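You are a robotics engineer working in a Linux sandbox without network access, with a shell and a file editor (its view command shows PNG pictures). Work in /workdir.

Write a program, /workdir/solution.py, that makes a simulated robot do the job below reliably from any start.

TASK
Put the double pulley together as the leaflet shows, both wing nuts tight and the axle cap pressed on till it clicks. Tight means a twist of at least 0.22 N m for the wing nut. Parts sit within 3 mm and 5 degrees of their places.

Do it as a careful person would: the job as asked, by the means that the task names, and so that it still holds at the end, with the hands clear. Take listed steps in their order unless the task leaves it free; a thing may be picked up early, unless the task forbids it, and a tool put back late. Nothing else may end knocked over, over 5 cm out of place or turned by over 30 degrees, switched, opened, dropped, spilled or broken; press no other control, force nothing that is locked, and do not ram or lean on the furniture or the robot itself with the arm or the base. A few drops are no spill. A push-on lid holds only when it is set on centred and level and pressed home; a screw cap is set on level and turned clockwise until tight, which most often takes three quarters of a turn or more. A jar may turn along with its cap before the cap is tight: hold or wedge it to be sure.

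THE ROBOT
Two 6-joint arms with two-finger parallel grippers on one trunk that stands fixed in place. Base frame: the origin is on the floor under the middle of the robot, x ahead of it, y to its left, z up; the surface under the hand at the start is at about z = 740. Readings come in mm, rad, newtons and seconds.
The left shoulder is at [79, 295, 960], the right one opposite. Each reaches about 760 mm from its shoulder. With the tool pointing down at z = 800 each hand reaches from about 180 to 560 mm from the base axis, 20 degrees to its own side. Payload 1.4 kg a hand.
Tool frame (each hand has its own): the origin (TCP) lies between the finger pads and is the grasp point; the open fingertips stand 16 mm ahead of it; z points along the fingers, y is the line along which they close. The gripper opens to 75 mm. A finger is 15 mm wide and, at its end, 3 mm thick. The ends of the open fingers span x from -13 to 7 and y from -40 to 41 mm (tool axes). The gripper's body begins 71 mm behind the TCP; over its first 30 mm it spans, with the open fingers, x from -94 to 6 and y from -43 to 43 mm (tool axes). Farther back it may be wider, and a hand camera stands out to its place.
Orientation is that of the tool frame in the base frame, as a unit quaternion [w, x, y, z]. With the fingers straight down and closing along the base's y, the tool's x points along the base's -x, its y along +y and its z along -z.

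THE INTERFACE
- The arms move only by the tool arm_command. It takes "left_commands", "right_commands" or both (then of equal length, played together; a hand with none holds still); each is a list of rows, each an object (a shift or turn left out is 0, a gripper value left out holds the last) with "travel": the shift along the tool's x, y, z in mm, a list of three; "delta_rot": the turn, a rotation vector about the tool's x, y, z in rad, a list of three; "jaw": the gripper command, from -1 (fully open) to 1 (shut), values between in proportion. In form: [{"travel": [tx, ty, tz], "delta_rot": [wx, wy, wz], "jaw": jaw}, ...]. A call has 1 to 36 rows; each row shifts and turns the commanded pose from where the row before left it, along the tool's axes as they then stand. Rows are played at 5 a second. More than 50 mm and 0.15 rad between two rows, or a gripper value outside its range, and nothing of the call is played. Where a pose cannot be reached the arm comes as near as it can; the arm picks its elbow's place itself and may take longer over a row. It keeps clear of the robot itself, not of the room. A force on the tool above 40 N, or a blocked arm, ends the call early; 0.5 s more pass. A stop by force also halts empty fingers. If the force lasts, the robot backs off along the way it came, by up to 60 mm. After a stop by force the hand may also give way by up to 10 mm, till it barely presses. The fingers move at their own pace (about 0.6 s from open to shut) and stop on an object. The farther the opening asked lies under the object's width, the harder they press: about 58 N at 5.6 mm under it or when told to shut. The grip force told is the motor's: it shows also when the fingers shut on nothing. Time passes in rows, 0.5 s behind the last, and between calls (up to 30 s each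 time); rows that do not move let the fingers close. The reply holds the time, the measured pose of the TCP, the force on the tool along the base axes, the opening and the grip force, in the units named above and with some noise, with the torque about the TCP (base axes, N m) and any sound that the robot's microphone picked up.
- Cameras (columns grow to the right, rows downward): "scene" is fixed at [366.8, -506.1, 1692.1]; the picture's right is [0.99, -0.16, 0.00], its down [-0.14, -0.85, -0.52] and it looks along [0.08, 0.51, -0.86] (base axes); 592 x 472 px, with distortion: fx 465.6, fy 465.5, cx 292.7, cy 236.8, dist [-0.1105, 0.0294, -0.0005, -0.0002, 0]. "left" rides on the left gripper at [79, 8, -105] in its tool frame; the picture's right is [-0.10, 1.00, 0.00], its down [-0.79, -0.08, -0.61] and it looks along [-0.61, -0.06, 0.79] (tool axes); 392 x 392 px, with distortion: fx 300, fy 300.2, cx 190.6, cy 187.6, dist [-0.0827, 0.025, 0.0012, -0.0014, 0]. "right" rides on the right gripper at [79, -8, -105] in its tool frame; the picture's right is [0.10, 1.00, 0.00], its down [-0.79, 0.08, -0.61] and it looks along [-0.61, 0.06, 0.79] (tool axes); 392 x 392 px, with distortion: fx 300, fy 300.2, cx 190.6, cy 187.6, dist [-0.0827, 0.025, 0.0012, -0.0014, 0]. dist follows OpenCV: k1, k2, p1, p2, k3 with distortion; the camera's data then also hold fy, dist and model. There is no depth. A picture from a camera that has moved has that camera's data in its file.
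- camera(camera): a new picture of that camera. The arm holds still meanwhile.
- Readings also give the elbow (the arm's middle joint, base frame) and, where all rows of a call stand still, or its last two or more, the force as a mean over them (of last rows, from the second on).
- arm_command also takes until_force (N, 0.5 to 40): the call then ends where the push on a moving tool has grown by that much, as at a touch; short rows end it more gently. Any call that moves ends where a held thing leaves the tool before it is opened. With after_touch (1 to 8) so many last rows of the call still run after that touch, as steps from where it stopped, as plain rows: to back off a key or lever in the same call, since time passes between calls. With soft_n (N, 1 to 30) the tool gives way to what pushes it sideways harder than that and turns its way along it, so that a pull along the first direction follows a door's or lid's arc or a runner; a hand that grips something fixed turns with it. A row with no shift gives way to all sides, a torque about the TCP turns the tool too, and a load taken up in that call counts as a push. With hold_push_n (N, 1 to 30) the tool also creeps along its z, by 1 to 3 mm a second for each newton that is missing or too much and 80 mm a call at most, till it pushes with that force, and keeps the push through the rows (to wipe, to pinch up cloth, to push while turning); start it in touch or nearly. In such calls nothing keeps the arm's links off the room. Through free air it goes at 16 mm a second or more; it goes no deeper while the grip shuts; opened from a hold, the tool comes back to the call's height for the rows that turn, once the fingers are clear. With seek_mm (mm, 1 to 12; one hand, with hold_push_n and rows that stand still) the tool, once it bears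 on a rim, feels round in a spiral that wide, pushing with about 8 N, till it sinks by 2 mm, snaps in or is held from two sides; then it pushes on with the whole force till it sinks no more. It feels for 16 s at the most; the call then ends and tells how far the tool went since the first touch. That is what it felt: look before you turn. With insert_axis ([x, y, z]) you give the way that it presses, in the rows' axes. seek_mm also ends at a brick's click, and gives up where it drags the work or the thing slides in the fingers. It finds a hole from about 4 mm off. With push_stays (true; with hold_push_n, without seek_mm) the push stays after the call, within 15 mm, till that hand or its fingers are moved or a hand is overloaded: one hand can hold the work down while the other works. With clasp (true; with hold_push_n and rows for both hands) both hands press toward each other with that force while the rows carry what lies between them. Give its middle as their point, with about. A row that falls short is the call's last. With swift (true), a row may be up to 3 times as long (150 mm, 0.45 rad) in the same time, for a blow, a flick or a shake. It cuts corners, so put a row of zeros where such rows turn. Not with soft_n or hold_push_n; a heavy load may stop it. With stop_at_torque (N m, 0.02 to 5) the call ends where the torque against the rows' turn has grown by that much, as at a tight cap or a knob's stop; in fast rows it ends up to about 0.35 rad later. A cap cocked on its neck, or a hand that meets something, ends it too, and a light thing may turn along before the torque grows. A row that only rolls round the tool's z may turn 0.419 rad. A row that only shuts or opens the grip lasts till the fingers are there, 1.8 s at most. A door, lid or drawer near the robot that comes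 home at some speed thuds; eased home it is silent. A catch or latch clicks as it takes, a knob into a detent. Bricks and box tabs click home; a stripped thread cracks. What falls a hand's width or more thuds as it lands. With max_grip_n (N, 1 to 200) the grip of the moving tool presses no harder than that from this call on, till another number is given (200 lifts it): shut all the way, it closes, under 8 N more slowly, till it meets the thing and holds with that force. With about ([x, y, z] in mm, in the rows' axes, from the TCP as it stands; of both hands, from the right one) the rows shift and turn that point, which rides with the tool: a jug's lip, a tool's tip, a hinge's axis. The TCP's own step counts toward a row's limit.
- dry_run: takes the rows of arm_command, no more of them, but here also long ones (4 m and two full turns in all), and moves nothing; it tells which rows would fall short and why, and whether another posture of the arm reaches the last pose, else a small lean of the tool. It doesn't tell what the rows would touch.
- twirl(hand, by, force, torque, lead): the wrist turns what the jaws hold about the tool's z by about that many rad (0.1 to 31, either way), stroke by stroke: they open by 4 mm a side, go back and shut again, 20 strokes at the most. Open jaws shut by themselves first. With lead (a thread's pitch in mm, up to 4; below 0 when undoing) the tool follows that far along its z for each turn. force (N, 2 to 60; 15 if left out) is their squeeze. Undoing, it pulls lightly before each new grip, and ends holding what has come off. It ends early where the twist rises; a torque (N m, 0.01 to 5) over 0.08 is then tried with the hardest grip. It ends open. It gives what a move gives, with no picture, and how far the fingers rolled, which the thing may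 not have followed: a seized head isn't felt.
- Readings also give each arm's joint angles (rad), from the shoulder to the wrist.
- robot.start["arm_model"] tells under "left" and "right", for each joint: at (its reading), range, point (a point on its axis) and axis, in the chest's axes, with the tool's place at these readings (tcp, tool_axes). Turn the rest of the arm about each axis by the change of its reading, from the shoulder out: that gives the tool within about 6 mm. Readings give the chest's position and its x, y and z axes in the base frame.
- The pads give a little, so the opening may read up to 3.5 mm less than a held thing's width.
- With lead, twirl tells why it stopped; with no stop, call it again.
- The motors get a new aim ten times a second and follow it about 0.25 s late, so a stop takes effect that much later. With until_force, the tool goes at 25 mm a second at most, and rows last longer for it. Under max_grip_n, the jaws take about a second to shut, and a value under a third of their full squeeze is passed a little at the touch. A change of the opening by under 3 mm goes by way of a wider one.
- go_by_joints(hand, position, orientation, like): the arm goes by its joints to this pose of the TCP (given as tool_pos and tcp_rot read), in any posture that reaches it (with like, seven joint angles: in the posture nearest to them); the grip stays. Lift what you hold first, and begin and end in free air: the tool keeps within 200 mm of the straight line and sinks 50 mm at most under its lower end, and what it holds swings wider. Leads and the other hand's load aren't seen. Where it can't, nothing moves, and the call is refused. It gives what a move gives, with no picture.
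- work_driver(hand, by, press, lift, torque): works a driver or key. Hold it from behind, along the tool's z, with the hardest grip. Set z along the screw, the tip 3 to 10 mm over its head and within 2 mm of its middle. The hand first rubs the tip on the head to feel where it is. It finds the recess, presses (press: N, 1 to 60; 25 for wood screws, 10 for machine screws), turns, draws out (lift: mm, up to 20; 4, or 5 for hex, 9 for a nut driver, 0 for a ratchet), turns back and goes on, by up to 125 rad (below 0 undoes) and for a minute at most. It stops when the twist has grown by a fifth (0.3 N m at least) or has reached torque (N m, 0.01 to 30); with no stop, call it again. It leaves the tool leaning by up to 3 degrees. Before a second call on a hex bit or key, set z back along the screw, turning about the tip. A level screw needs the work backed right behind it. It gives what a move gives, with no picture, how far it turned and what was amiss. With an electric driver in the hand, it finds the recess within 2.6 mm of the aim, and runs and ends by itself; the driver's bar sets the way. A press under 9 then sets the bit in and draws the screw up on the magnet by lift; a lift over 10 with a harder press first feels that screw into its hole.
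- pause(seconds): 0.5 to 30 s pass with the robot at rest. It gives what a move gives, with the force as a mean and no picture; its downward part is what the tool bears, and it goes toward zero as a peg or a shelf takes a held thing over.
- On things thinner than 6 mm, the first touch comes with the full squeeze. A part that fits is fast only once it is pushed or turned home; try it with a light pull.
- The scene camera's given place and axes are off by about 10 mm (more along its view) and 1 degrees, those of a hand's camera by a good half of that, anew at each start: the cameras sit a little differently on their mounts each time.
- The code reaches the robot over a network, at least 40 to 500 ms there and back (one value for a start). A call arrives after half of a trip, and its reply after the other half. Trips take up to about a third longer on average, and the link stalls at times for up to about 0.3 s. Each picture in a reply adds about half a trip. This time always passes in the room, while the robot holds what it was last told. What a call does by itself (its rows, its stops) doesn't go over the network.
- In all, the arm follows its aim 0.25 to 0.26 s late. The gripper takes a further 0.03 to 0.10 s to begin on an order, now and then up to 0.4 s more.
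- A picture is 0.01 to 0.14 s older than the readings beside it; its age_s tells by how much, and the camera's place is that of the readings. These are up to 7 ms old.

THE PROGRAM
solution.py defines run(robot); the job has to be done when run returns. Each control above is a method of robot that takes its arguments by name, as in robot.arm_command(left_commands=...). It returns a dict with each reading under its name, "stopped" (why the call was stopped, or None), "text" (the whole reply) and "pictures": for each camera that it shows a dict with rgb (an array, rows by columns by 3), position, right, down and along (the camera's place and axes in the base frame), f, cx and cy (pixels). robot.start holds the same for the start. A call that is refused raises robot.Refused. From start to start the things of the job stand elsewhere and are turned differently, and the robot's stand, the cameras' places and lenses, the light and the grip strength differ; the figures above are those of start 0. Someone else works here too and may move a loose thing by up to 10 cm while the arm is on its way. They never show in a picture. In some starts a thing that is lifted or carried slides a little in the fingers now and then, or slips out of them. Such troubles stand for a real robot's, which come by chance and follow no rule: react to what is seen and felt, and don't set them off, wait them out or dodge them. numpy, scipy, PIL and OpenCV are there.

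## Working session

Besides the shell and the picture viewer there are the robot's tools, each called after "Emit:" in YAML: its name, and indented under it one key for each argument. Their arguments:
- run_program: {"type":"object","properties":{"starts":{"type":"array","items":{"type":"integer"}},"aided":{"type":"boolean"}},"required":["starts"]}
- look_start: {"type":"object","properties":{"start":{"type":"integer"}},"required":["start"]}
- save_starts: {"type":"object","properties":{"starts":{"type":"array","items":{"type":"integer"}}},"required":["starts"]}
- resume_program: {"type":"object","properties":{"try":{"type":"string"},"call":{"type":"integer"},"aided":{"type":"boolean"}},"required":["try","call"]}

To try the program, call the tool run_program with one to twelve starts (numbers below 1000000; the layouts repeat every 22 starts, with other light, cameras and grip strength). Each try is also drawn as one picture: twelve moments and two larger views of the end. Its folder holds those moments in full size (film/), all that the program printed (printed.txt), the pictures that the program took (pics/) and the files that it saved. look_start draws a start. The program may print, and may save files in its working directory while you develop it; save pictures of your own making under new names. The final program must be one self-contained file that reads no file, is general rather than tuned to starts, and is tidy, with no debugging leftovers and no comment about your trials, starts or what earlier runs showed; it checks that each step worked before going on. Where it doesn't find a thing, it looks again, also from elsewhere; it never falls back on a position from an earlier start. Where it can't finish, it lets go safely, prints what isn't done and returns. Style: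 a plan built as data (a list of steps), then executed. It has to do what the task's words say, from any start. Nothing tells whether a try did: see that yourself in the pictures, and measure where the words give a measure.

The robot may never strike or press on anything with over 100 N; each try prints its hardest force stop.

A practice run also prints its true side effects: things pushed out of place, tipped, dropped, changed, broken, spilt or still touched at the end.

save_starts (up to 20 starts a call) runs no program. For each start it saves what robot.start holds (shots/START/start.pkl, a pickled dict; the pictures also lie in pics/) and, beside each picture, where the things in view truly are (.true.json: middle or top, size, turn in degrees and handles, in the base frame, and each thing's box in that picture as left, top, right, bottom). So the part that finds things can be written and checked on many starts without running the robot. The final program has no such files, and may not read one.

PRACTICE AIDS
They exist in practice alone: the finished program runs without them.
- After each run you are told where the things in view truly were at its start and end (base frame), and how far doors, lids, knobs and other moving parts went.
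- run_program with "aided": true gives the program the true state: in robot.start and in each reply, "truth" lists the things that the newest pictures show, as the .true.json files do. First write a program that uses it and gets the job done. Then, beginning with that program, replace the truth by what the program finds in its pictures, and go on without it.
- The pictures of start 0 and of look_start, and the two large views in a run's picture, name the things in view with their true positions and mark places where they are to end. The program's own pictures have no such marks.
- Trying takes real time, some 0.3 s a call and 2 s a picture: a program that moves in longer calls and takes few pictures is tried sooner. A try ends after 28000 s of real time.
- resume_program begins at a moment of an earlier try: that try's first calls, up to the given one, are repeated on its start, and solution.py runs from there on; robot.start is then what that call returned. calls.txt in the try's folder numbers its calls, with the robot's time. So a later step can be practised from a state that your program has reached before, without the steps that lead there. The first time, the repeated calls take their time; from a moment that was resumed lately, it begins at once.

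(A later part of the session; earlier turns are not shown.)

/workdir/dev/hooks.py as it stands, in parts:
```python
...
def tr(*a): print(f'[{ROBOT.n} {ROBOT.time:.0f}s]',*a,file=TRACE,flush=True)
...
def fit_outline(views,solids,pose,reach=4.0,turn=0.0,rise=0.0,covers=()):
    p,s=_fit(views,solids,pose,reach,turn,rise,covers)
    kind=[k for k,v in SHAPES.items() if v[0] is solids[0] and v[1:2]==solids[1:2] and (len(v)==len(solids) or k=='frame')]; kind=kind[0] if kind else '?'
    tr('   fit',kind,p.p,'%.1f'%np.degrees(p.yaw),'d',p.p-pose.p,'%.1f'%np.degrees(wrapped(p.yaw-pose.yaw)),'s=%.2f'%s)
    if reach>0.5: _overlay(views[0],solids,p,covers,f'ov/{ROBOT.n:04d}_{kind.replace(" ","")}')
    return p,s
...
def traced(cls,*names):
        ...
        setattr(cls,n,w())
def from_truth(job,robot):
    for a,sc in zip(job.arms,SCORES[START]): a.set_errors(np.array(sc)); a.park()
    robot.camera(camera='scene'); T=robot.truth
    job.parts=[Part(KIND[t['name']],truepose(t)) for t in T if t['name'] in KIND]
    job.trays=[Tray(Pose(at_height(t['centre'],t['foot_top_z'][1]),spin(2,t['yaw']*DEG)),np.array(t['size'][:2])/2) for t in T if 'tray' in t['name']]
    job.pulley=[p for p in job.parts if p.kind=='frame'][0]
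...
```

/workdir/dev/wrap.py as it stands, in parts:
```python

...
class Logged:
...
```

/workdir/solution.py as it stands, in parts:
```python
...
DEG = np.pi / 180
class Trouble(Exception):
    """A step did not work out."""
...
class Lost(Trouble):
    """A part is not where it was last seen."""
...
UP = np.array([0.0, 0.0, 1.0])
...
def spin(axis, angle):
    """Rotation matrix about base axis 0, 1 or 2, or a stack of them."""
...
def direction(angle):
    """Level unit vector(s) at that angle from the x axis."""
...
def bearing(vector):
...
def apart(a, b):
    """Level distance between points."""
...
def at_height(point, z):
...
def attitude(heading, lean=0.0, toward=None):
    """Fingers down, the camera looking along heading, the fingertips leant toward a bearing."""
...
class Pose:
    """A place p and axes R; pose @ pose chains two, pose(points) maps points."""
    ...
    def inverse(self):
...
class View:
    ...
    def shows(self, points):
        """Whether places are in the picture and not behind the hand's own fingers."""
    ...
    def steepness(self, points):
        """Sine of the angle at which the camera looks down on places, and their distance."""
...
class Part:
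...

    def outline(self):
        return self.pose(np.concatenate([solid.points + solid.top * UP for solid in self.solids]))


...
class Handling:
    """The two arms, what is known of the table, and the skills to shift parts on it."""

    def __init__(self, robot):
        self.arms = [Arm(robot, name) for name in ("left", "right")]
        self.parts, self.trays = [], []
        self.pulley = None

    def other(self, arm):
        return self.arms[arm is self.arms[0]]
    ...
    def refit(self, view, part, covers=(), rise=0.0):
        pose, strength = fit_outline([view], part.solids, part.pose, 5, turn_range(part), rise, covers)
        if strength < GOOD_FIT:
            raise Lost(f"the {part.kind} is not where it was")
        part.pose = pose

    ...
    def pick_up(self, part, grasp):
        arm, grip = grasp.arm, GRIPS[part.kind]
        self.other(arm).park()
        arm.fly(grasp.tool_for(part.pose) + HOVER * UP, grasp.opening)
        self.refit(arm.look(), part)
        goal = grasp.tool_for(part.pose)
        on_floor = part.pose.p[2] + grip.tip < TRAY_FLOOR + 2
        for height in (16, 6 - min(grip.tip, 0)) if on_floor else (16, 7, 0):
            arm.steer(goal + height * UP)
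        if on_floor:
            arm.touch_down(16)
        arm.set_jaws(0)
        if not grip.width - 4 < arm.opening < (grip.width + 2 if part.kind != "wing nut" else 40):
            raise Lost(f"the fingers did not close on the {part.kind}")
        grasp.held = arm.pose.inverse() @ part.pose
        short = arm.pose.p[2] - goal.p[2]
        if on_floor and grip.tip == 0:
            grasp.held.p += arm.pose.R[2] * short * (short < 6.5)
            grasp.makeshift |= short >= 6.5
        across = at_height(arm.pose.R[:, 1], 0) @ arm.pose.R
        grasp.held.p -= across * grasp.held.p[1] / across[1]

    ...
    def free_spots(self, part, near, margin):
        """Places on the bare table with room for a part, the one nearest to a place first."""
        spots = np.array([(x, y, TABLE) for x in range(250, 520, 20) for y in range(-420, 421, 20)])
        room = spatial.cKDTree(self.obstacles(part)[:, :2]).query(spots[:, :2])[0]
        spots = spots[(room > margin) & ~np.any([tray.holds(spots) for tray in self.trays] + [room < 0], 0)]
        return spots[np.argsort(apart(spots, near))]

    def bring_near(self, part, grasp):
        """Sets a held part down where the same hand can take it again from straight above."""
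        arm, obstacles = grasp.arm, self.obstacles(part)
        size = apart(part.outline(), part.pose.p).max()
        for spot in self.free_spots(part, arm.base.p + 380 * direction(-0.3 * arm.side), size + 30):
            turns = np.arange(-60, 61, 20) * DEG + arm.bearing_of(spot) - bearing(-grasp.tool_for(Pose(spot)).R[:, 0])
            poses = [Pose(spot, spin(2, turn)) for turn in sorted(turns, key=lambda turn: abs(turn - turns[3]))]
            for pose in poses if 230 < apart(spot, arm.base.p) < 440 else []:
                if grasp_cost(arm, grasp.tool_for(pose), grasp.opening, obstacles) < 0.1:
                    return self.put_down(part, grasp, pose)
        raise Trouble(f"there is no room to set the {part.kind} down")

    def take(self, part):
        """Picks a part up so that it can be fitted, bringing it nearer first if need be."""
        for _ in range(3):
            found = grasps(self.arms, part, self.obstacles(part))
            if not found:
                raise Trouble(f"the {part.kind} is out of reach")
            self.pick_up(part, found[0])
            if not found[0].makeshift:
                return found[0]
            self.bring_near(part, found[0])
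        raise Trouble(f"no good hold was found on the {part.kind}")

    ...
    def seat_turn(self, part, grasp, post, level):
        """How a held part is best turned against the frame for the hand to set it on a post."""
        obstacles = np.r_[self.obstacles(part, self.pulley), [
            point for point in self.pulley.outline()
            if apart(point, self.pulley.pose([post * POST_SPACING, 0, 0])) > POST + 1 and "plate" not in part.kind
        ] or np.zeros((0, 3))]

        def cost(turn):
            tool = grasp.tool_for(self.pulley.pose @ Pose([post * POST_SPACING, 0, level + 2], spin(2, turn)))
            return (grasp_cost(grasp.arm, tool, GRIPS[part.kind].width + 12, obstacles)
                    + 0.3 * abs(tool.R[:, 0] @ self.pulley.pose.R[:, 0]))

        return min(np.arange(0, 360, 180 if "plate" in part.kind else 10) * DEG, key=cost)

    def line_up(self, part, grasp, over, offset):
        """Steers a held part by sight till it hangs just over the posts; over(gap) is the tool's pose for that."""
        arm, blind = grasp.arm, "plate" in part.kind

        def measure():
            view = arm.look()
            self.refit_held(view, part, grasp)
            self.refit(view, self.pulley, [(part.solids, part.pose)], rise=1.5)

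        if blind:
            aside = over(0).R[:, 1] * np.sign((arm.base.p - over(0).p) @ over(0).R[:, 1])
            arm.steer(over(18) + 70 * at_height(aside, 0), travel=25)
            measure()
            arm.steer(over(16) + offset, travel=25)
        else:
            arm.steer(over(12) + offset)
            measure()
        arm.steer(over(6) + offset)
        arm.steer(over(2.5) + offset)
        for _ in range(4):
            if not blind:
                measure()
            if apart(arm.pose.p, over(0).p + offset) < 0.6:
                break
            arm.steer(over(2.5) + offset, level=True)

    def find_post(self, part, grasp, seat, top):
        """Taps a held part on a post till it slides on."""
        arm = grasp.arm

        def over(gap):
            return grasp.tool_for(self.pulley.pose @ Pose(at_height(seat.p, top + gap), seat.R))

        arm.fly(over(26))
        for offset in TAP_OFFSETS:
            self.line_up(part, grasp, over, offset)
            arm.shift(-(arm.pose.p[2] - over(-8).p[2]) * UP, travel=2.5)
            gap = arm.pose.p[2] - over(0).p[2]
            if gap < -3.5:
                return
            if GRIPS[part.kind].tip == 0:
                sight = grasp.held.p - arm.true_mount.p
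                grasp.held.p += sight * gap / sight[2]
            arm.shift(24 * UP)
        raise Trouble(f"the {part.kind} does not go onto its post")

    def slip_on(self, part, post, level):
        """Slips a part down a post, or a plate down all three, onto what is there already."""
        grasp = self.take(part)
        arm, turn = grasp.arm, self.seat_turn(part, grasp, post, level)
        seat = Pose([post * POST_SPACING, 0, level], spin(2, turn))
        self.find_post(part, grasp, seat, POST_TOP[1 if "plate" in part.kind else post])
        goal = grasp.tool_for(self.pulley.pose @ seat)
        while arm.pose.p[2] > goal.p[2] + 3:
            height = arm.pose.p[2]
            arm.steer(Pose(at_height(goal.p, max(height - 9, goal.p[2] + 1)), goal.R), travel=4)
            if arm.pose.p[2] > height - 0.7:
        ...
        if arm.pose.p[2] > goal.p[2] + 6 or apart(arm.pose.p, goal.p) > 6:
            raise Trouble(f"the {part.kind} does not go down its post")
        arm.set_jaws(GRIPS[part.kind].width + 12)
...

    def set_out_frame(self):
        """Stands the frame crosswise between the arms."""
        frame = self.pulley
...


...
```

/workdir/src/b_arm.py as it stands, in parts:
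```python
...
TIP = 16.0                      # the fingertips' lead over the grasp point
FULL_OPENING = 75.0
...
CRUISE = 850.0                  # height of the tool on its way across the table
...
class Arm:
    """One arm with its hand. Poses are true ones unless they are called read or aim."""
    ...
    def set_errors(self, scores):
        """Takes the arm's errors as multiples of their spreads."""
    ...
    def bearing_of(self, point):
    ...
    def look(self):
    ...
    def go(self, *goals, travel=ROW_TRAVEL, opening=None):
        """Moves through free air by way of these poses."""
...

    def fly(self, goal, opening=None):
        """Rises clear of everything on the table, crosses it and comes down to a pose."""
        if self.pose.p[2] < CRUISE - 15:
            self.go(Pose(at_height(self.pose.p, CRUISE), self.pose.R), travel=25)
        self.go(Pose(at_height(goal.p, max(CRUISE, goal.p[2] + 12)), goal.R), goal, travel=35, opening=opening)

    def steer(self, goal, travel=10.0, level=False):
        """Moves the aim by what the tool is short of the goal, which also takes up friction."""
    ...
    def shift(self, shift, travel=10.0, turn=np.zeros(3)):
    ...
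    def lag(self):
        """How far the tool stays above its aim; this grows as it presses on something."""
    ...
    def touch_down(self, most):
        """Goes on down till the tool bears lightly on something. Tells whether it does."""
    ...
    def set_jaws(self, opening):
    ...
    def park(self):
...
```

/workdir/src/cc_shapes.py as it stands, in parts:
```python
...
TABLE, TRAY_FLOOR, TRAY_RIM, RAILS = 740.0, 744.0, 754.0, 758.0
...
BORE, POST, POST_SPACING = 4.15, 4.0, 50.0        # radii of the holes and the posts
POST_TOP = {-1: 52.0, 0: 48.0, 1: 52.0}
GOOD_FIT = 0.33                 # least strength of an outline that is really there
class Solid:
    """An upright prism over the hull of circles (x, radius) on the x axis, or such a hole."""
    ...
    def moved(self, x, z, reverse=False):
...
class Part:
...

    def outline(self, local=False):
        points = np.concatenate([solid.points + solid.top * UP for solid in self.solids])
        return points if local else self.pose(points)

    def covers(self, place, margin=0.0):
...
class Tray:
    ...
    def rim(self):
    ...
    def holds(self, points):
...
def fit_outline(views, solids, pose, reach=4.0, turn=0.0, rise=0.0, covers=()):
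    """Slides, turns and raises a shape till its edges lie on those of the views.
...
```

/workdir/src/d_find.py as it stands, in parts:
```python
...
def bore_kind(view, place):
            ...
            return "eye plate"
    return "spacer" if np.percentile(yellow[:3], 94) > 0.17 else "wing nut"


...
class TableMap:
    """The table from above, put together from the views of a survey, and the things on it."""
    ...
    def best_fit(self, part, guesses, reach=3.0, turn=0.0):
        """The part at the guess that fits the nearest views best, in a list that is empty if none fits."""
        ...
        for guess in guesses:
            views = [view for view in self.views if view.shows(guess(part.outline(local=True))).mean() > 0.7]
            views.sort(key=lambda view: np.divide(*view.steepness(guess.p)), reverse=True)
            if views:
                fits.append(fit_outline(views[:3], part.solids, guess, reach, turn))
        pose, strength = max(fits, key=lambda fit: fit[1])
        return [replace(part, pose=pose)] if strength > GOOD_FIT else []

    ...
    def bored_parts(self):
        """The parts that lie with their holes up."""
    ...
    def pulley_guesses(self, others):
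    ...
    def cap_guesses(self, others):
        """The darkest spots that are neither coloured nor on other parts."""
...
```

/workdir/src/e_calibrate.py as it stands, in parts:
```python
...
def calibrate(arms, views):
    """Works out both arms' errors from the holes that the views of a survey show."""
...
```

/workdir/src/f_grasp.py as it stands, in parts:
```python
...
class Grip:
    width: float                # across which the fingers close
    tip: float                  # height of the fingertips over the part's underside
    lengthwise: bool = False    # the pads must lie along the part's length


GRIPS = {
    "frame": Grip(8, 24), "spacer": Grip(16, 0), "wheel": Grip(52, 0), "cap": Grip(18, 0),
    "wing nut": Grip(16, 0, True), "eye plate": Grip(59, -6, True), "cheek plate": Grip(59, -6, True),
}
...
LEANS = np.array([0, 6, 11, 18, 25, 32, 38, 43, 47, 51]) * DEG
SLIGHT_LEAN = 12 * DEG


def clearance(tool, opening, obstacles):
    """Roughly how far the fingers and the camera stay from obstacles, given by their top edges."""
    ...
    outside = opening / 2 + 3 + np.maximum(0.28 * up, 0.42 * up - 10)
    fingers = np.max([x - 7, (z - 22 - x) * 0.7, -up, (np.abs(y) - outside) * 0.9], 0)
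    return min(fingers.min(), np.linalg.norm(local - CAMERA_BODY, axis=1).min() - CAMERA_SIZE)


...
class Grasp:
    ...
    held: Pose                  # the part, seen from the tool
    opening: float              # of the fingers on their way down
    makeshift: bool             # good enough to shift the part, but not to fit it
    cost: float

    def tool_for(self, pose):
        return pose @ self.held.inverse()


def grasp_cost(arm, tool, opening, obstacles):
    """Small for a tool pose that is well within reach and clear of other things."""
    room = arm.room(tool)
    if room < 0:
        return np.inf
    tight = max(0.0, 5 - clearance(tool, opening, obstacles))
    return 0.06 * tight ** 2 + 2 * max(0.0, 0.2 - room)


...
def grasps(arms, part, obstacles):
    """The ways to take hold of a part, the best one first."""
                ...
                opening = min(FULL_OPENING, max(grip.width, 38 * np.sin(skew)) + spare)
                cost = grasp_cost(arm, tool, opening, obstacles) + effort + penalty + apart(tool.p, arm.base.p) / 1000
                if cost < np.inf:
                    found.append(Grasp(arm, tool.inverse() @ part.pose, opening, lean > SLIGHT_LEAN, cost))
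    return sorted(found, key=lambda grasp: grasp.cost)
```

View /workdir/tmp/a.png

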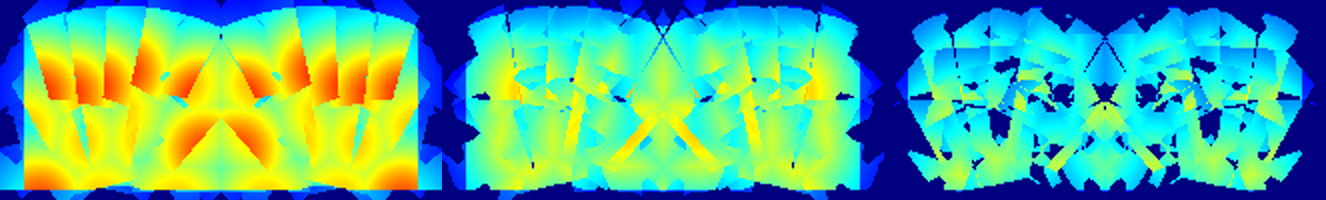

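```bash
cd /workdir; python - <<'E'
p='src/d_find.py'; s=open(p).read()
s=s.replace('''            views = [view for view in self.views if view.shows(guess(part.outline(local=True))).mean() > 0.7]
            views.sort(key=lambda view: np.divide(*view.steepness(guess.p)), reverse=True)
            if views:
                fits.append(fit_outline(views[:3], part.solids, guess, reach, turn))
''','''            outline = replace(part, pose=guess).outline()
            worth = np.array([np.divide(*view.steepness(guess.p)) * view.shows(outline).mean() ** 2 for view in self.views])
            views = [self.views[index] for index in np.argsort(-worth)[:3] if worth[index] >= 0.8 * worth.max()]
            fits.append(fit_outline(views, part.solids, guess, reach, turn))
''')
s+='''
    def parts(self, pulley):
        """The pulley as it stands so far, if it is found, and all loose parts."""
        loose = self.bored_parts()
        found = self.best_fit(pulley, [pulley.pose] if pulley.pose else [], 5, 4 * DEG)
        found = found or self.best_fit(pulley, self.pulley_guesses(loose), 8, 8 * DEG)
        loose = [part for part in loose if not any(whole.covers(part.pose.p) for whole in found)]
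        return found, loose + self.best_fit(Part("cap"), self.cap_guesses(found + loose)[:4], 4)
'''
open(p,'w').write(s)
p='src/cc_shapes.py'; s=open(p).read()
s=s.replace('''    def outline(self, local=False):
        points = np.concatenate([solid.points + solid.top * UP for solid in self.solids])
        return points if local else self.pose(points)
''','''    def outline(self):
        return self.pose(np.concatenate([solid.points + solid.top * UP for solid in self.solids]))
''')
open(p,'w').write(s)
p='src/f_grasp.py'; s=open(p).read()
s=s.replace("def clearance(tool, opening, obstacles):","def clearance(tool, width, opening, obstacles):")
s=s.replace("-up, (np.abs(y) - outside) * 0.9], 0)","-up, (np.abs(y) - outside) * 0.9, width / 2 - 3 - np.abs(y)], 0)")
s=s.replace("def grasp_cost(arm, tool, opening, obstacles):","def grasp_cost(arm, tool, width, opening, obstacles):")
s=s.replace("5 - clearance(tool, opening, obstacles)","5 - clearance(tool, width, opening, obstacles)")
s=s.replace("cost = grasp_cost(arm, tool, opening, obstacles) + effort + penalty + apart(tool.p, arm.base.p) / 1000","cost = grasp_cost(arm, tool, grip.width, opening, obstacles) + effort + penalty + apart(tool.p, arm.base.p) / 1000")
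s=s.replace("found.append(Grasp(arm, tool.inverse() @ part.pose, opening, lean > SLIGHT_LEAN, cost))","found.append(Grasp(arm, tool.inverse() @ part.pose, grip.width, opening, lean > SLIGHT_LEAN, cost))")
s=s.replace("    opening: float              # of the fingers on their way down\n","    width: float\n    opening: float              # of the fingers on their way down\n")
s=s.replace('''        return pose @ self.held.inverse()
''','''        return pose @ self.held.inverse()

    def cost_at(self, pose, obstacles):
        """What speaks against setting the part down at a pose."""
        return grasp_cost(self.arm, self.tool_for(pose), self.width, self.width + RELEASE, obstacles)
''')
s=s.replace("SLIGHT_LEAN = 12 * DEG\n","SLIGHT_LEAN = 12 * DEG\nRELEASE = 12.0                  # by how much the fingers open to let go\n")
open(p,'w').write(s)
E
cat > src/g_handle.py <<'E'


# --------------------------------------------------------------------------- handling parts

WORK_SPOT = np.array([290.0, 0.0, TABLE])
HOVER = 32.0                    # height over a grasp from which the part is looked at
TAP_OFFSETS = [np.zeros(3)] * 2 + [radius * direction(2.4 * count) for count, radius in enumerate(np.linspace(0.8, 2.4, 14))]

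# Each hand's views of the table: swing toward the middle, distance from the arm's base,
# height, turn of the camera toward the middle, and lean of the fingers.
SURVEY = [
    (-50, 320, 860, 45, 0), (-30, 440, 900, 85, 0), (-20, 540, 860, 85, 20), (-10, 500, 860, 85, 20),
    (0, 500, 860, 85, 20), (10, 540, 860, 85, 20), (30, 540, 900, 85, 20), (40, 380, 900, 85, 0),
    (10, 380, 900, 85, 0), (-10, 320, 900, 85, 0), (-20, 220, 900, 0, 0), (-20, 440, 900, 0, 38),
    (-10, 540, 900, 0, 38), (10, 540, 900, 0, 38), (15, 400, 900, 0, 0), (50, 330, 890, 0, 0),
    (40, 260, 900, -45, 0), (30, 380, 860, -85, 0), (20, 540, 860, -85, 20), (-20, 500, 900, -85, 20),
    (0, 320, 900, -85, 0), (-30, 320, 900, -85, 0),
]


def turn_range(part):
    return 0.0 if part.kind in ("spacer", "wheel", "cap") else 5 * DEG


class Handling:
    """The two arms, what is known of the table, and the skills to shift parts on it."""

    def __init__(self, robot):
        self.arms = [Arm(robot, name) for name in ("left", "right")]
        self.pulley, self.loose, self.trays, self.snags = Part("frame"), [], [], []
        self.surveys = 0

    def other(self, arm):
        return self.arms[arm is self.arms[0]]

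    def obstacles(self, *but):
        return np.concatenate([part.outline() for part in [self.pulley, *self.loose] if part not in but]
                              + [tray.rim() for tray in self.trays] + self.snags + [np.zeros((1, 3))])

    def survey(self):
        """Looks over the whole table, each time from somewhat other places, and finds what is on it."""
        views, stagger = [], 5 * np.sin(2.4 * self.surveys)
        for arm in self.arms:
            self.other(arm).park()
            arm.rise()
            for swing, out, height, turn, lean in SURVEY:
                swing, turn = -arm.side * DEG * np.array([swing + stagger, turn])
                arm.go(Pose(at_height(arm.base.p + out * direction(swing), height), attitude(swing + turn, lean * DEG, swing)),
                       opening=FULL_OPENING)
                views.append(arm.look())
        if not self.surveys:
            calibrate(self.arms, views)
        self.surveys += 1
        table = TableMap(views)
        found, self.loose = table.parts(self.pulley)
        self.trays, self.snags = table.trays, []
        if not found:
            raise Lost("the frame is nowhere to be seen")
        self.pulley = found[0]

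    def nearest(self, kind):
        found = [part for part in self.loose if part.kind == kind]
        if not found:
            raise Lost(f"no {kind} is to be seen")
        return min(found, key=lambda part: apart(part.pose.p, self.pulley.pose.p))

    # Picking up and putting down

    def refit(self, view, part, covers=(), rise=0.0):
        pose, strength = fit_outline([view], part.solids, part.pose, 5, turn_range(part), rise, covers)
        if strength < GOOD_FIT:
            raise Lost(f"the {part.kind} is not where it was")
        part.pose = pose

    def refit_held(self, view, part, grasp):
        part.pose = view.tool @ grasp.held
        self.refit(view, part, rise=2.0 * (GRIPS[part.kind].tip != 0))
        grasp.held = view.tool.inverse() @ part.pose

    def pick_up(self, part, grasp):
        """Closes the fingers on a part. Tells whether they got down to it."""
        arm, grip = grasp.arm, GRIPS[part.kind]
        self.other(arm).park()
        arm.fly(grasp.tool_for(part.pose) + HOVER * UP, grasp.opening)
        self.refit(arm.look(), part)
        goal = grasp.tool_for(part.pose)
        on_floor = part.pose.p[2] + grip.tip < TRAY_FLOOR + 2
        for height in (16, 6 - min(grip.tip, 0)) if on_floor else (16, 7, 0):
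            arm.steer(goal + height * UP)
        if on_floor:
            arm.touch_down(16)
        short = arm.pose.p[2] - goal.p[2]
        if short > 6.5 - min(grip.tip, 0):
            self.snags.append(arm.pose([[0, side * (grasp.opening / 2 + 2), TIP] for side in (-1, 1)]))
            return False
        arm.set_jaws(0)
        if not grip.width - 4 < arm.opening < (grip.width + 2 if part.kind != "wing nut" else 40):
            raise Lost(f"the fingers did not close on the {part.kind}")
        grasp.held = arm.pose.inverse() @ part.pose
        if on_floor and grip.tip == 0:
            grasp.held.p += arm.pose.R[2] * short
        across = at_height(arm.pose.R[:, 1], 0) @ arm.pose.R
        grasp.held.p -= across * grasp.held.p[1] / across[1]
        return True

    def let_go(self, grasp):
        arm = grasp.arm
        arm.set_jaws(grasp.width + RELEASE)
        if arm.opening < grasp.width + RELEASE / 3:
            raise Trouble(f"the {arm.name} hand's fingers are hemmed in")
        arm.shift(HOVER * UP, travel=12)

    def put_down(self, part, grasp, pose):
        arm, goal = grasp.arm, grasp.tool_for(pose)
        arm.fly(goal + 25 * UP)
        arm.steer(goal + (7 - min(GRIPS[part.kind].tip, 0)) * UP)
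        arm.touch_down(20)
        rest = arm.pose @ grasp.held
        part.pose = Pose(at_height(rest.p, pose.p[2]), spin(2, rest.yaw))
        arm.shift(4 * UP)
        self.let_go(grasp)

    def free_spots(self, part, near, margin):
        """Places on the bare table with room for a part, the one nearest to a place first."""
        spots = np.array([(x, y, TABLE) for x in range(250, 520, 20) for y in range(-420, 421, 20)])
        room = spatial.cKDTree(self.obstacles(part)[:, :2]).query(spots[:, :2])[0]
        spots = spots[(room > margin) & ~np.any([tray.holds(spots) for tray in self.trays] + [room < 0], 0)]
        return spots[np.argsort(apart(spots, near))]

    def bring_near(self, part, grasp):
        """Sets a held part down where the same hand can take it again from straight above."""
        arm, obstacles = grasp.arm, self.obstacles(part)
        size = apart(part.outline(), part.pose.p).max()
        for spot in self.free_spots(part, arm.base.p + 380 * direction(-0.3 * arm.side), size + 30):
            ahead = arm.bearing_of(spot) - bearing(-grasp.tool_for(Pose(spot)).R[:, 0])
            for turn in (0, 20, -20, 40, -40, 60, -60) if 230 < apart(spot, arm.base.p) < 440 else ():
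                pose = Pose(spot, spin(2, ahead + turn * DEG))
                if grasp.cost_at(pose, obstacles) < 0.1:
                    return self.put_down(part, grasp, pose)
        raise Trouble(f"there is no room to set the {part.kind} down")

    def take(self, part):
        """Picks a part up so that it can be fitted, bringing it nearer first if need be."""
        for _ in range(5):
            found = grasps(self.arms, part, self.obstacles(part))
            if not found:
                raise Trouble(f"the {part.kind} is out of reach")
            if self.pick_up(part, found[0]):
                if not found[0].makeshift:
                    return found[0]
                self.bring_near(part, found[0])
        raise Trouble(f"no good hold was found on the {part.kind}")

    # Fitting parts

    def seat_turn(self, part, grasp, post, level):
        """How a held part is best turned against the frame for the hand to set it on a post."""
        spot, outline = np.array([post * POST_SPACING, 0, level + 2]), self.pulley.outline()
        obstacles = np.r_[self.obstacles(part, self.pulley), outline[apart(outline, self.pulley.pose(spot)) > POST + 1]]

        def cost(turn):
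            pose = self.pulley.pose @ Pose(spot, spin(2, turn))
            return 3 * grasp.cost_at(pose, obstacles) + 0.3 * abs(grasp.tool_for(pose).R[:, 0] @ self.pulley.pose.R[:, 0])

        return min(np.arange(0, 360, 180 if "plate" in part.kind else 10) * DEG, key=cost)

    def line_up(self, part, grasp, over, offset):
        """Steers a held part by sight till it hangs just over the posts; over(gap) is the tool's pose for that."""
        arm, blind = grasp.arm, "plate" in part.kind

        def measure():
            view = arm.look()
            self.refit_held(view, part, grasp)
            self.refit(view, self.pulley, [(part.solids, part.pose)], rise=1.5)

        if blind:
            aside = over(0).R[:, 1] * np.sign((arm.base.p - over(0).p) @ over(0).R[:, 1])
            arm.steer(over(18) + 70 * at_height(aside, 0), travel=25)
            measure()
            arm.steer(over(16) + offset, travel=25)
        else:
            arm.steer(over(12) + offset)
            measure()
        arm.steer(over(6) + offset)
        arm.steer(over(2.5) + offset)
        for _ in range(3):
            if not blind:
                measure()
            if apart(arm.pose.p, over(0).p + offset) < 0.8:
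                break
            arm.steer(over(2.5) + offset, level=True)

    def find_post(self, part, grasp, seat, top):
        """Taps a held part on a post till it slides on."""
        arm = grasp.arm

        def over(gap):
            return grasp.tool_for(self.pulley.pose @ Pose(at_height(seat.p, top + gap), seat.R))

        arm.fly(over(26))
        for offset in TAP_OFFSETS:
            self.line_up(part, grasp, over, offset)
            arm.shift(-(arm.pose.p[2] - over(-8).p[2]) * UP, travel=2.5)
            gap = arm.pose.p[2] - over(0).p[2]
            if gap < -3.0:
                return
            if GRIPS[part.kind].tip == 0:
                sight = grasp.held.p - arm.true_mount.p
                grasp.held.p += sight * gap / sight[2]
            arm.shift(24 * UP)
        raise Trouble(f"the {part.kind} does not go onto its post")

    def slide_down(self, part, arm, goal):
        """Lowers a part along its post, and eases it aside where it catches."""
        for count in range(12):
            aside = 1.5 * direction(2.4 * count) * (count > 0)
            free, height = arm.lag(), np.inf
            while goal.p[2] + 2.5 < arm.pose.p[2] < height - 2:
                height = arm.pose.p[2]
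                arm.steer(Pose(at_height(goal.p + aside, max(height - 9, goal.p[2])), goal.R), travel=4)
            if arm.pose.p[2] < goal.p[2] + 5 and apart(arm.pose.p, goal.p) < 6:
                return
            arm.shift((arm.lag() - free + 4) * UP)
        raise Trouble(f"the {part.kind} does not go down its post")

    def check_seated(self, arm, part, seat):
        """Looks whether a part sits on the pulley, and counts it to the pulley if so."""
        solids = [solid.moved(seat.p[0], seat.p[2], seat.R[0, 0] < 0) for solid in part.solids]
        view, whole = arm.look(), replace(self.pulley, fitted=self.pulley.fitted + solids)
        self.refit(view, whole, rise=1.5)
        if fit_outline([view], solids, whole.pose, 0.6, covers=[(whole.solids, whole.pose)])[1] < GOOD_FIT:
            raise Lost(f"the {part.kind} does not sit in its place")
        self.pulley = whole
        self.loose.remove(part)

    def slip_on(self, kind, post, level):
        """Slips a part down a post, or a plate down all three, onto what is there already."""
        part = self.nearest(kind)
        grasp = self.take(part)
        seat = Pose([post * POST_SPACING, 0, level], spin(2, self.seat_turn(part, grasp, post, level)))
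        self.find_post(part, grasp, seat, POST_TOP[1 if "plate" in kind else post])
        self.slide_down(part, grasp.arm, grasp.tool_for(self.pulley.pose @ seat))
        self.let_go(grasp)
        self.check_seated(grasp.arm, part, seat)

    def set_out_frame(self):
        """Stands the frame crosswise between the arms."""
        frame, obstacles = self.pulley, self.obstacles(self.pulley)
        options = [(grasp, Pose(WORK_SPOT, spin(2, turn * np.pi / 2)))
                   for grasp in grasps(self.arms, frame, obstacles)[:150] for turn in (1, -1)]
        grasp, pose = min(options, key=lambda option: option[0].cost + option[0].cost_at(option[1], obstacles))
        if not self.pick_up(frame, grasp):
            raise Trouble("the fingers did not get down to the frame")
        self.put_down(frame, grasp, pose)
        self.refit(grasp.arm.look(), frame)
E
python - <<'E'
p='/workdir/src/b_arm.py'; s=open(p).read()
s=s.replace('''    def fly(self, goal, opening=None):
        """Rises clear of everything on the table, crosses it and comes down to a pose."""
        if self.pose.p[2] < CRUISE - 15:
            self.go(Pose(at_height(self.pose.p, CRUISE), self.pose.R), travel=25)
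''','''    def rise(self):
        if self.pose.p[2] < CRUISE - 15:
            self.go(Pose(at_height(self.pose.p, CRUISE), self.pose.R), travel=25)

    def fly(self, goal, opening=None):
        """Rises clear of everything on the table, crosses it and comes down to a pose."""
        self.rise()
''')
open(p,'w').write(s)
p='/workdir/dev/hooks.py'; s=open(p).read()
s=s[:s.index('def from_truth')]+'''def _pp(p): return (p.kind,p.pose.p,p.pose.R,[(x.circles,x.bottom,x.top,x.hole) for x in p.fitted])
def save(job,name):
    d=dict(name=name,parts=[_pp(p) for p in [job.pulley]+job.loose],trays=[(t.pose.p,t.pose.R) for t in job.trays],arms=[(a.scores,a.aim.p,a.aim.R,a.reading_bias,a.parked,a.wood) for a in job.arms])
    pickle.dump(d,open(f'ck_{ROBOT.n}.pkl','wb')); tr('CHECKPOINT',name)
def load(job,path):
    d=pickle.load(open(glob.glob('/workdir/runs/'+path)[0],'rb'))
    job.pulley,*job.loose=[Part(k,Pose(p,R),[Solid(*x) for x in f]) for k,p,R,f in d['parts']]; job.trays=[Tray(Pose(p,R)) for p,R in d['trays']]; job.surveys=1
    for a,(sc,p,R,b,pk,w) in zip(job.arms,d['arms']): a.set_errors(sc); a.aim=Pose(p,R); a.reading_bias=b; a.parked=pk; a.wood=w
import glob
'''
s=s.replace("if reach>0.5: _overlay","if len(views)==1 and sys._getframe(1).f_code.co_name!='best_fit': _overlay").replace("    tr('   fit',","    if sys._getframe(1).f_code.co_name!='best_fit': tr('   fit',")
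open(p,'w').write(s)
E
cat > dev/mk.sh <<'E'
#!/bin/bash
cd /workdir
cat src/*.py dev/wrap.py dev/hooks.py $1 > solution.py; python -m pyflakes solution.py 2>/dev/null | grep -v "imported but unused\|redefinition"; python -m py_compile solution.py
E
cat > dev/x5.py <<'E'
traced(Handling,'pick_up','put_down','line_up','slip_on','find_post','slide_down','check_seated')
def run(robot):
    global ROBOT
    ROBOT=robot=Logged(robot); job=Handling(robot); job.survey(); save(job,'survey')
    tr(*[f'{p.kind} {p.pose.p} {np.degrees(p.pose.yaw):.0f}\n' for p in [job.pulley]+job.loose]); print(len(job.loose),'loose')
    job.set_out_frame(); save(job,'frame')
    for kind,post,level in[('spacer',-1,4),('spacer',1,4),('wheel',0,4),('eye plate',0,18),('spacer',-1,22),('spacer',1,22),('wheel',0,22),('cheek plate',0,36)]:
        try: job.slip_on(kind,post,level); save(job,kind)
        except Trouble as e: print(kind,level,ROBOT.n,repr(e)); return
    for a in job.arms: a.park()
    save(job,'end'); print('end',ROBOT.n)
E
dev/mk.sh dev/x5.py
```

```text
(no output)
```

Emit:
run_program:
  starts: [2,4,7,9]
  aided: true

```text
start 2: the program ran to its end; ended at 277 s after 185 calls; force stops 0; side effects: none; picture: runs/013_start2/film.png
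truly, at the start (base frame, mm): pulley frame middle [390.0, 189.0, 766.0], turned -81.0 degrees; pulley wheel middle [436.0, -231.0, 750.0], turned -12.0 degrees; cheek plate middle [539.0, 439.0, 760.0], turned -92.0 degrees; eye plate middle [434.0, 444.0, 760.0], turned -92.0 degrees; brass spacer middle [621.0, -337.0, 747.0], turned -112.0 degrees; brass spacer middle [333.0, -159.0, 747.0], turned 28.0 degrees; pulley wheel middle [475.0, -356.0, 746.0], turned 119.0 degrees; brass spacer middle [629.0, 41.0, 747.0], turned -95.0 degrees; brass spacer middle [522.0, 61.0, 747.0], turned -158.0 degrees; wing nut middle [671.0, -72.0, 750.0], turned -108.0 degrees; wing nut middle [608.0, 105.0, 750.0], turned -118.0 degrees; axle cap middle [559.0, -188.0, 751.0], turned 16.0 degrees; plate tray middle [489.0, 436.0, 749.0], turned -92.0 degrees
truly, at the end (base frame, mm): pulley frame middle [292.0, -10.0, 766.0], turned -93.0 degrees; cheek plate middle [539.0, 439.0, 760.0], turned -92.0 degrees; eye plate middle [434.0, 444.0, 760.0], turned -92.0 degrees; brass spacer middle [621.0, -337.0, 747.0], turned -112.0 degrees; brass spacer middle [290.0, -60.0, 751.0], turned -4.0 degrees; pulley wheel middle [475.0, -356.0, 746.0], turned 119.0 degrees; brass spacer middle [629.0, 41.0, 747.0], turned -95.0 degrees; brass spacer middle [294.0, 41.0, 751.0], turned -37.0 degrees; wing nut middle [671.0, -72.0, 750.0], turned -108.0 degrees; wing nut middle [608.0, 105.0, 750.0], turned -118.0 degrees; axle cap middle [559.0, -188.0, 751.0], turned 16.0 degrees; wheel tray middle [518.0, -147.0, 747.0], turned -90.0 degrees; plate tray middle [489.0, 436.0, 749.0], turned -92.0 degrees
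12 loose
spacer 4 185 Lost('the frame is not where it was')

start 4: the program ran to its end; ended at 680 s after 356 calls; force stops 0; side effects: none; picture: runs/013_start4/film.png
truly, at the start (base frame, mm): pulley frame middle [425.0, 100.0, 766.0], turned 36.0 degrees; pulley wheel middle [409.0, -417.0, 746.0], turned -164.0 degrees; cheek plate middle [573.0, 341.0, 760.0], turned -77.0 degrees; eye plate middle [471.0, 319.0, 760.0], turned -77.0 degrees; brass spacer middle [299.0, -282.0, 747.0], turned 57.0 degrees; brass spacer middle [561.0, -13.0, 747.0], turned -53.0 degrees; pulley wheel middle [592.0, -265.0, 750.0], turned 165.0 degrees; brass spacer middle [485.0, -7.0, 747.0], turned 20.0 degrees; brass spacer middle [555.0, -156.0, 751.0], turned -10.0 degrees; wing nut middle [519.0, -95.0, 750.0], turned 58.0 degrees; wing nut middle [629.0, -9.0, 750.0], turned -64.0 degrees; axle cap middle [400.0, -155.0, 751.0], turned -104.0 degrees; wheel tray middle [518.0, -247.0, 747.0], turned -90.0 degrees; plate tray middle [525.0, 326.0, 749.0], turned -77.0 degrees
truly, at the end (base frame, mm): pulley frame middle [289.0, 11.0, 766.0], turned 89.0 degrees; cheek plate middle [289.0, 10.0, 778.0], turned 88.0 degrees; eye plate middle [289.0, 19.0, 760.0], turned -91.0 degrees; wing nut middle [519.0, -95.0, 750.0], turned 58.0 degrees; wing nut middle [629.0, -9.0, 750.0], turned -64.0 degrees; axle cap middle [402.0, -154.0, 751.0], turned -104.0 degrees; plate tray middle [525.0, 326.0, 749.0], turned -77.0 degrees; wheel tray middle [519.0, -246.0, 747.0], turned -90.0 degrees
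11 loose
end 356

start 7: the program ran to its end; ended at 336 s after 206 calls; force stops 0; side effects: none; picture: runs/013_start7/film.png
truly, at the start (base frame, mm): pulley frame middle [417.0, 60.0, 766.0], turned 143.0 degrees; pulley wheel middle [642.0, 130.0, 746.0], turned 177.0 degrees; cheek plate middle [591.0, 380.0, 760.0], turned -91.0 degrees; eye plate middle [486.0, 383.0, 760.0], turned -91.0 degrees; brass spacer middle [430.0, -91.0, 747.0], turned -18.0 degrees; brass spacer middle [556.0, -300.0, 751.0], turned -63.0 degrees; pulley wheel middle [638.0, -247.0, 750.0], turned 180.0 degrees; brass spacer middle [590.0, -365.0, 747.0], turned 84.0 degrees; brass spacer middle [523.0, -184.0, 751.0], turned 112.0 degrees; wing nut middle [448.0, -361.0, 750.0], turned -38.0 degrees; wing nut middle [653.0, -389.0, 750.0], turned 112.0 degrees; axle cap middle [297.0, -114.0, 747.0], turned 160.0 degrees; plate tray middle [541.0, 376.0, 749.0], turned -91.0 degrees
truly, at the end (base frame, mm): pulley frame middle [289.0, -5.0, 766.0], turned 90.0 degrees; pulley wheel middle [440.0, 176.0, 746.0], turned 175.0 degrees; eye plate middle [486.0, 383.0, 760.0], turned -91.0 degrees; brass spacer middle [289.0, -54.0, 751.0], turned -21.0 degrees; brass spacer middle [558.0, -302.0, 751.0], turned -62.0 degrees; pulley wheel middle [640.0, -248.0, 750.0], turned -180.0 degrees; brass spacer middle [590.0, -365.0, 747.0], turned 84.0 degrees; brass spacer middle [290.0, 45.0, 751.0], turned 153.0 degrees; wing nut middle [448.0, -361.0, 750.0], turned -38.0 degrees; wing nut middle [653.0, -389.0, 750.0], turned 112.0 degrees; axle cap middle [297.0, -114.0, 747.0], turned 160.0 degrees; plate tray middle [541.0, 376.0, 749.0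], turned -91.0 degrees; double pulley leaflet middle [822.0, 146.0, 873.0], turned -87.0 degrees; wheel tray middle [571.0, -199.0, 747.0], turned -90.0 degrees
11 loose
wheel 4 206 Lost('the wheel is not where it was')

start 9: the program ran to its end; ended at 753 s after 402 calls; force stops 0; side effects: none; picture: runs/013_start9/film.png
truly, at the start (base frame, mm): pulley frame middle [611.0, 23.0, 766.0], turned -172.0 degrees; pulley wheel middle [476.0, -112.0, 746.0], turned -108.0 degrees; cheek plate middle [542.0, 289.0, 760.0], turned -96.0 degrees; eye plate middle [438.0, 301.0, 760.0], turned -96.0 degrees; brass spacer middle [574.0, -61.0, 747.0], turned -165.0 degrees; brass spacer middle [638.0, -89.0, 747.0], turned 83.0 degrees; pulley wheel middle [285.0, -292.0, 746.0], turned -5.0 degrees; brass spacer middle [488.0, -426.0, 747.0], turned 7.0 degrees; brass spacer middle [469.0, 21.0, 747.0], turned -141.0 degrees; wing nut middle [258.0, -227.0, 750.0], turned 5.0 degrees; wing nut middle [623.0, -230.0, 754.0], turned -121.0 degrees; axle cap middle [399.0, -277.0, 752.0], turned -22.0 degrees; wheel tray middle [518.0, -297.0, 747.0], turned -90.0 degrees; plate tray middle [492.0, 290.0, 749.0], turned -96.0 degrees
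truly, at the end (base frame, mm): pulley frame middle [291.0, 7.0, 766.0], turned 92.0 degrees; cheek plate middle [291.0, 7.0, 779.0], turned 93.0 degrees; eye plate middle [291.0, 0.0, 760.0], turned 92.0 degrees; wing nut middle [258.0, -227.0, 750.0], turned 5.0 degrees; wing nut middle [623.0, -230.0, 754.0], turned -121.0 degrees; plate tray middle [492.0, 290.0, 749.0], turned -96.0 degrees; wheel tray middle [517.0, -296.0, 747.0], turned -90.0 degrees; blue tray middle [413.0, 783.0, 755.0], turned -90.0 degrees
11 loose
end 402
```

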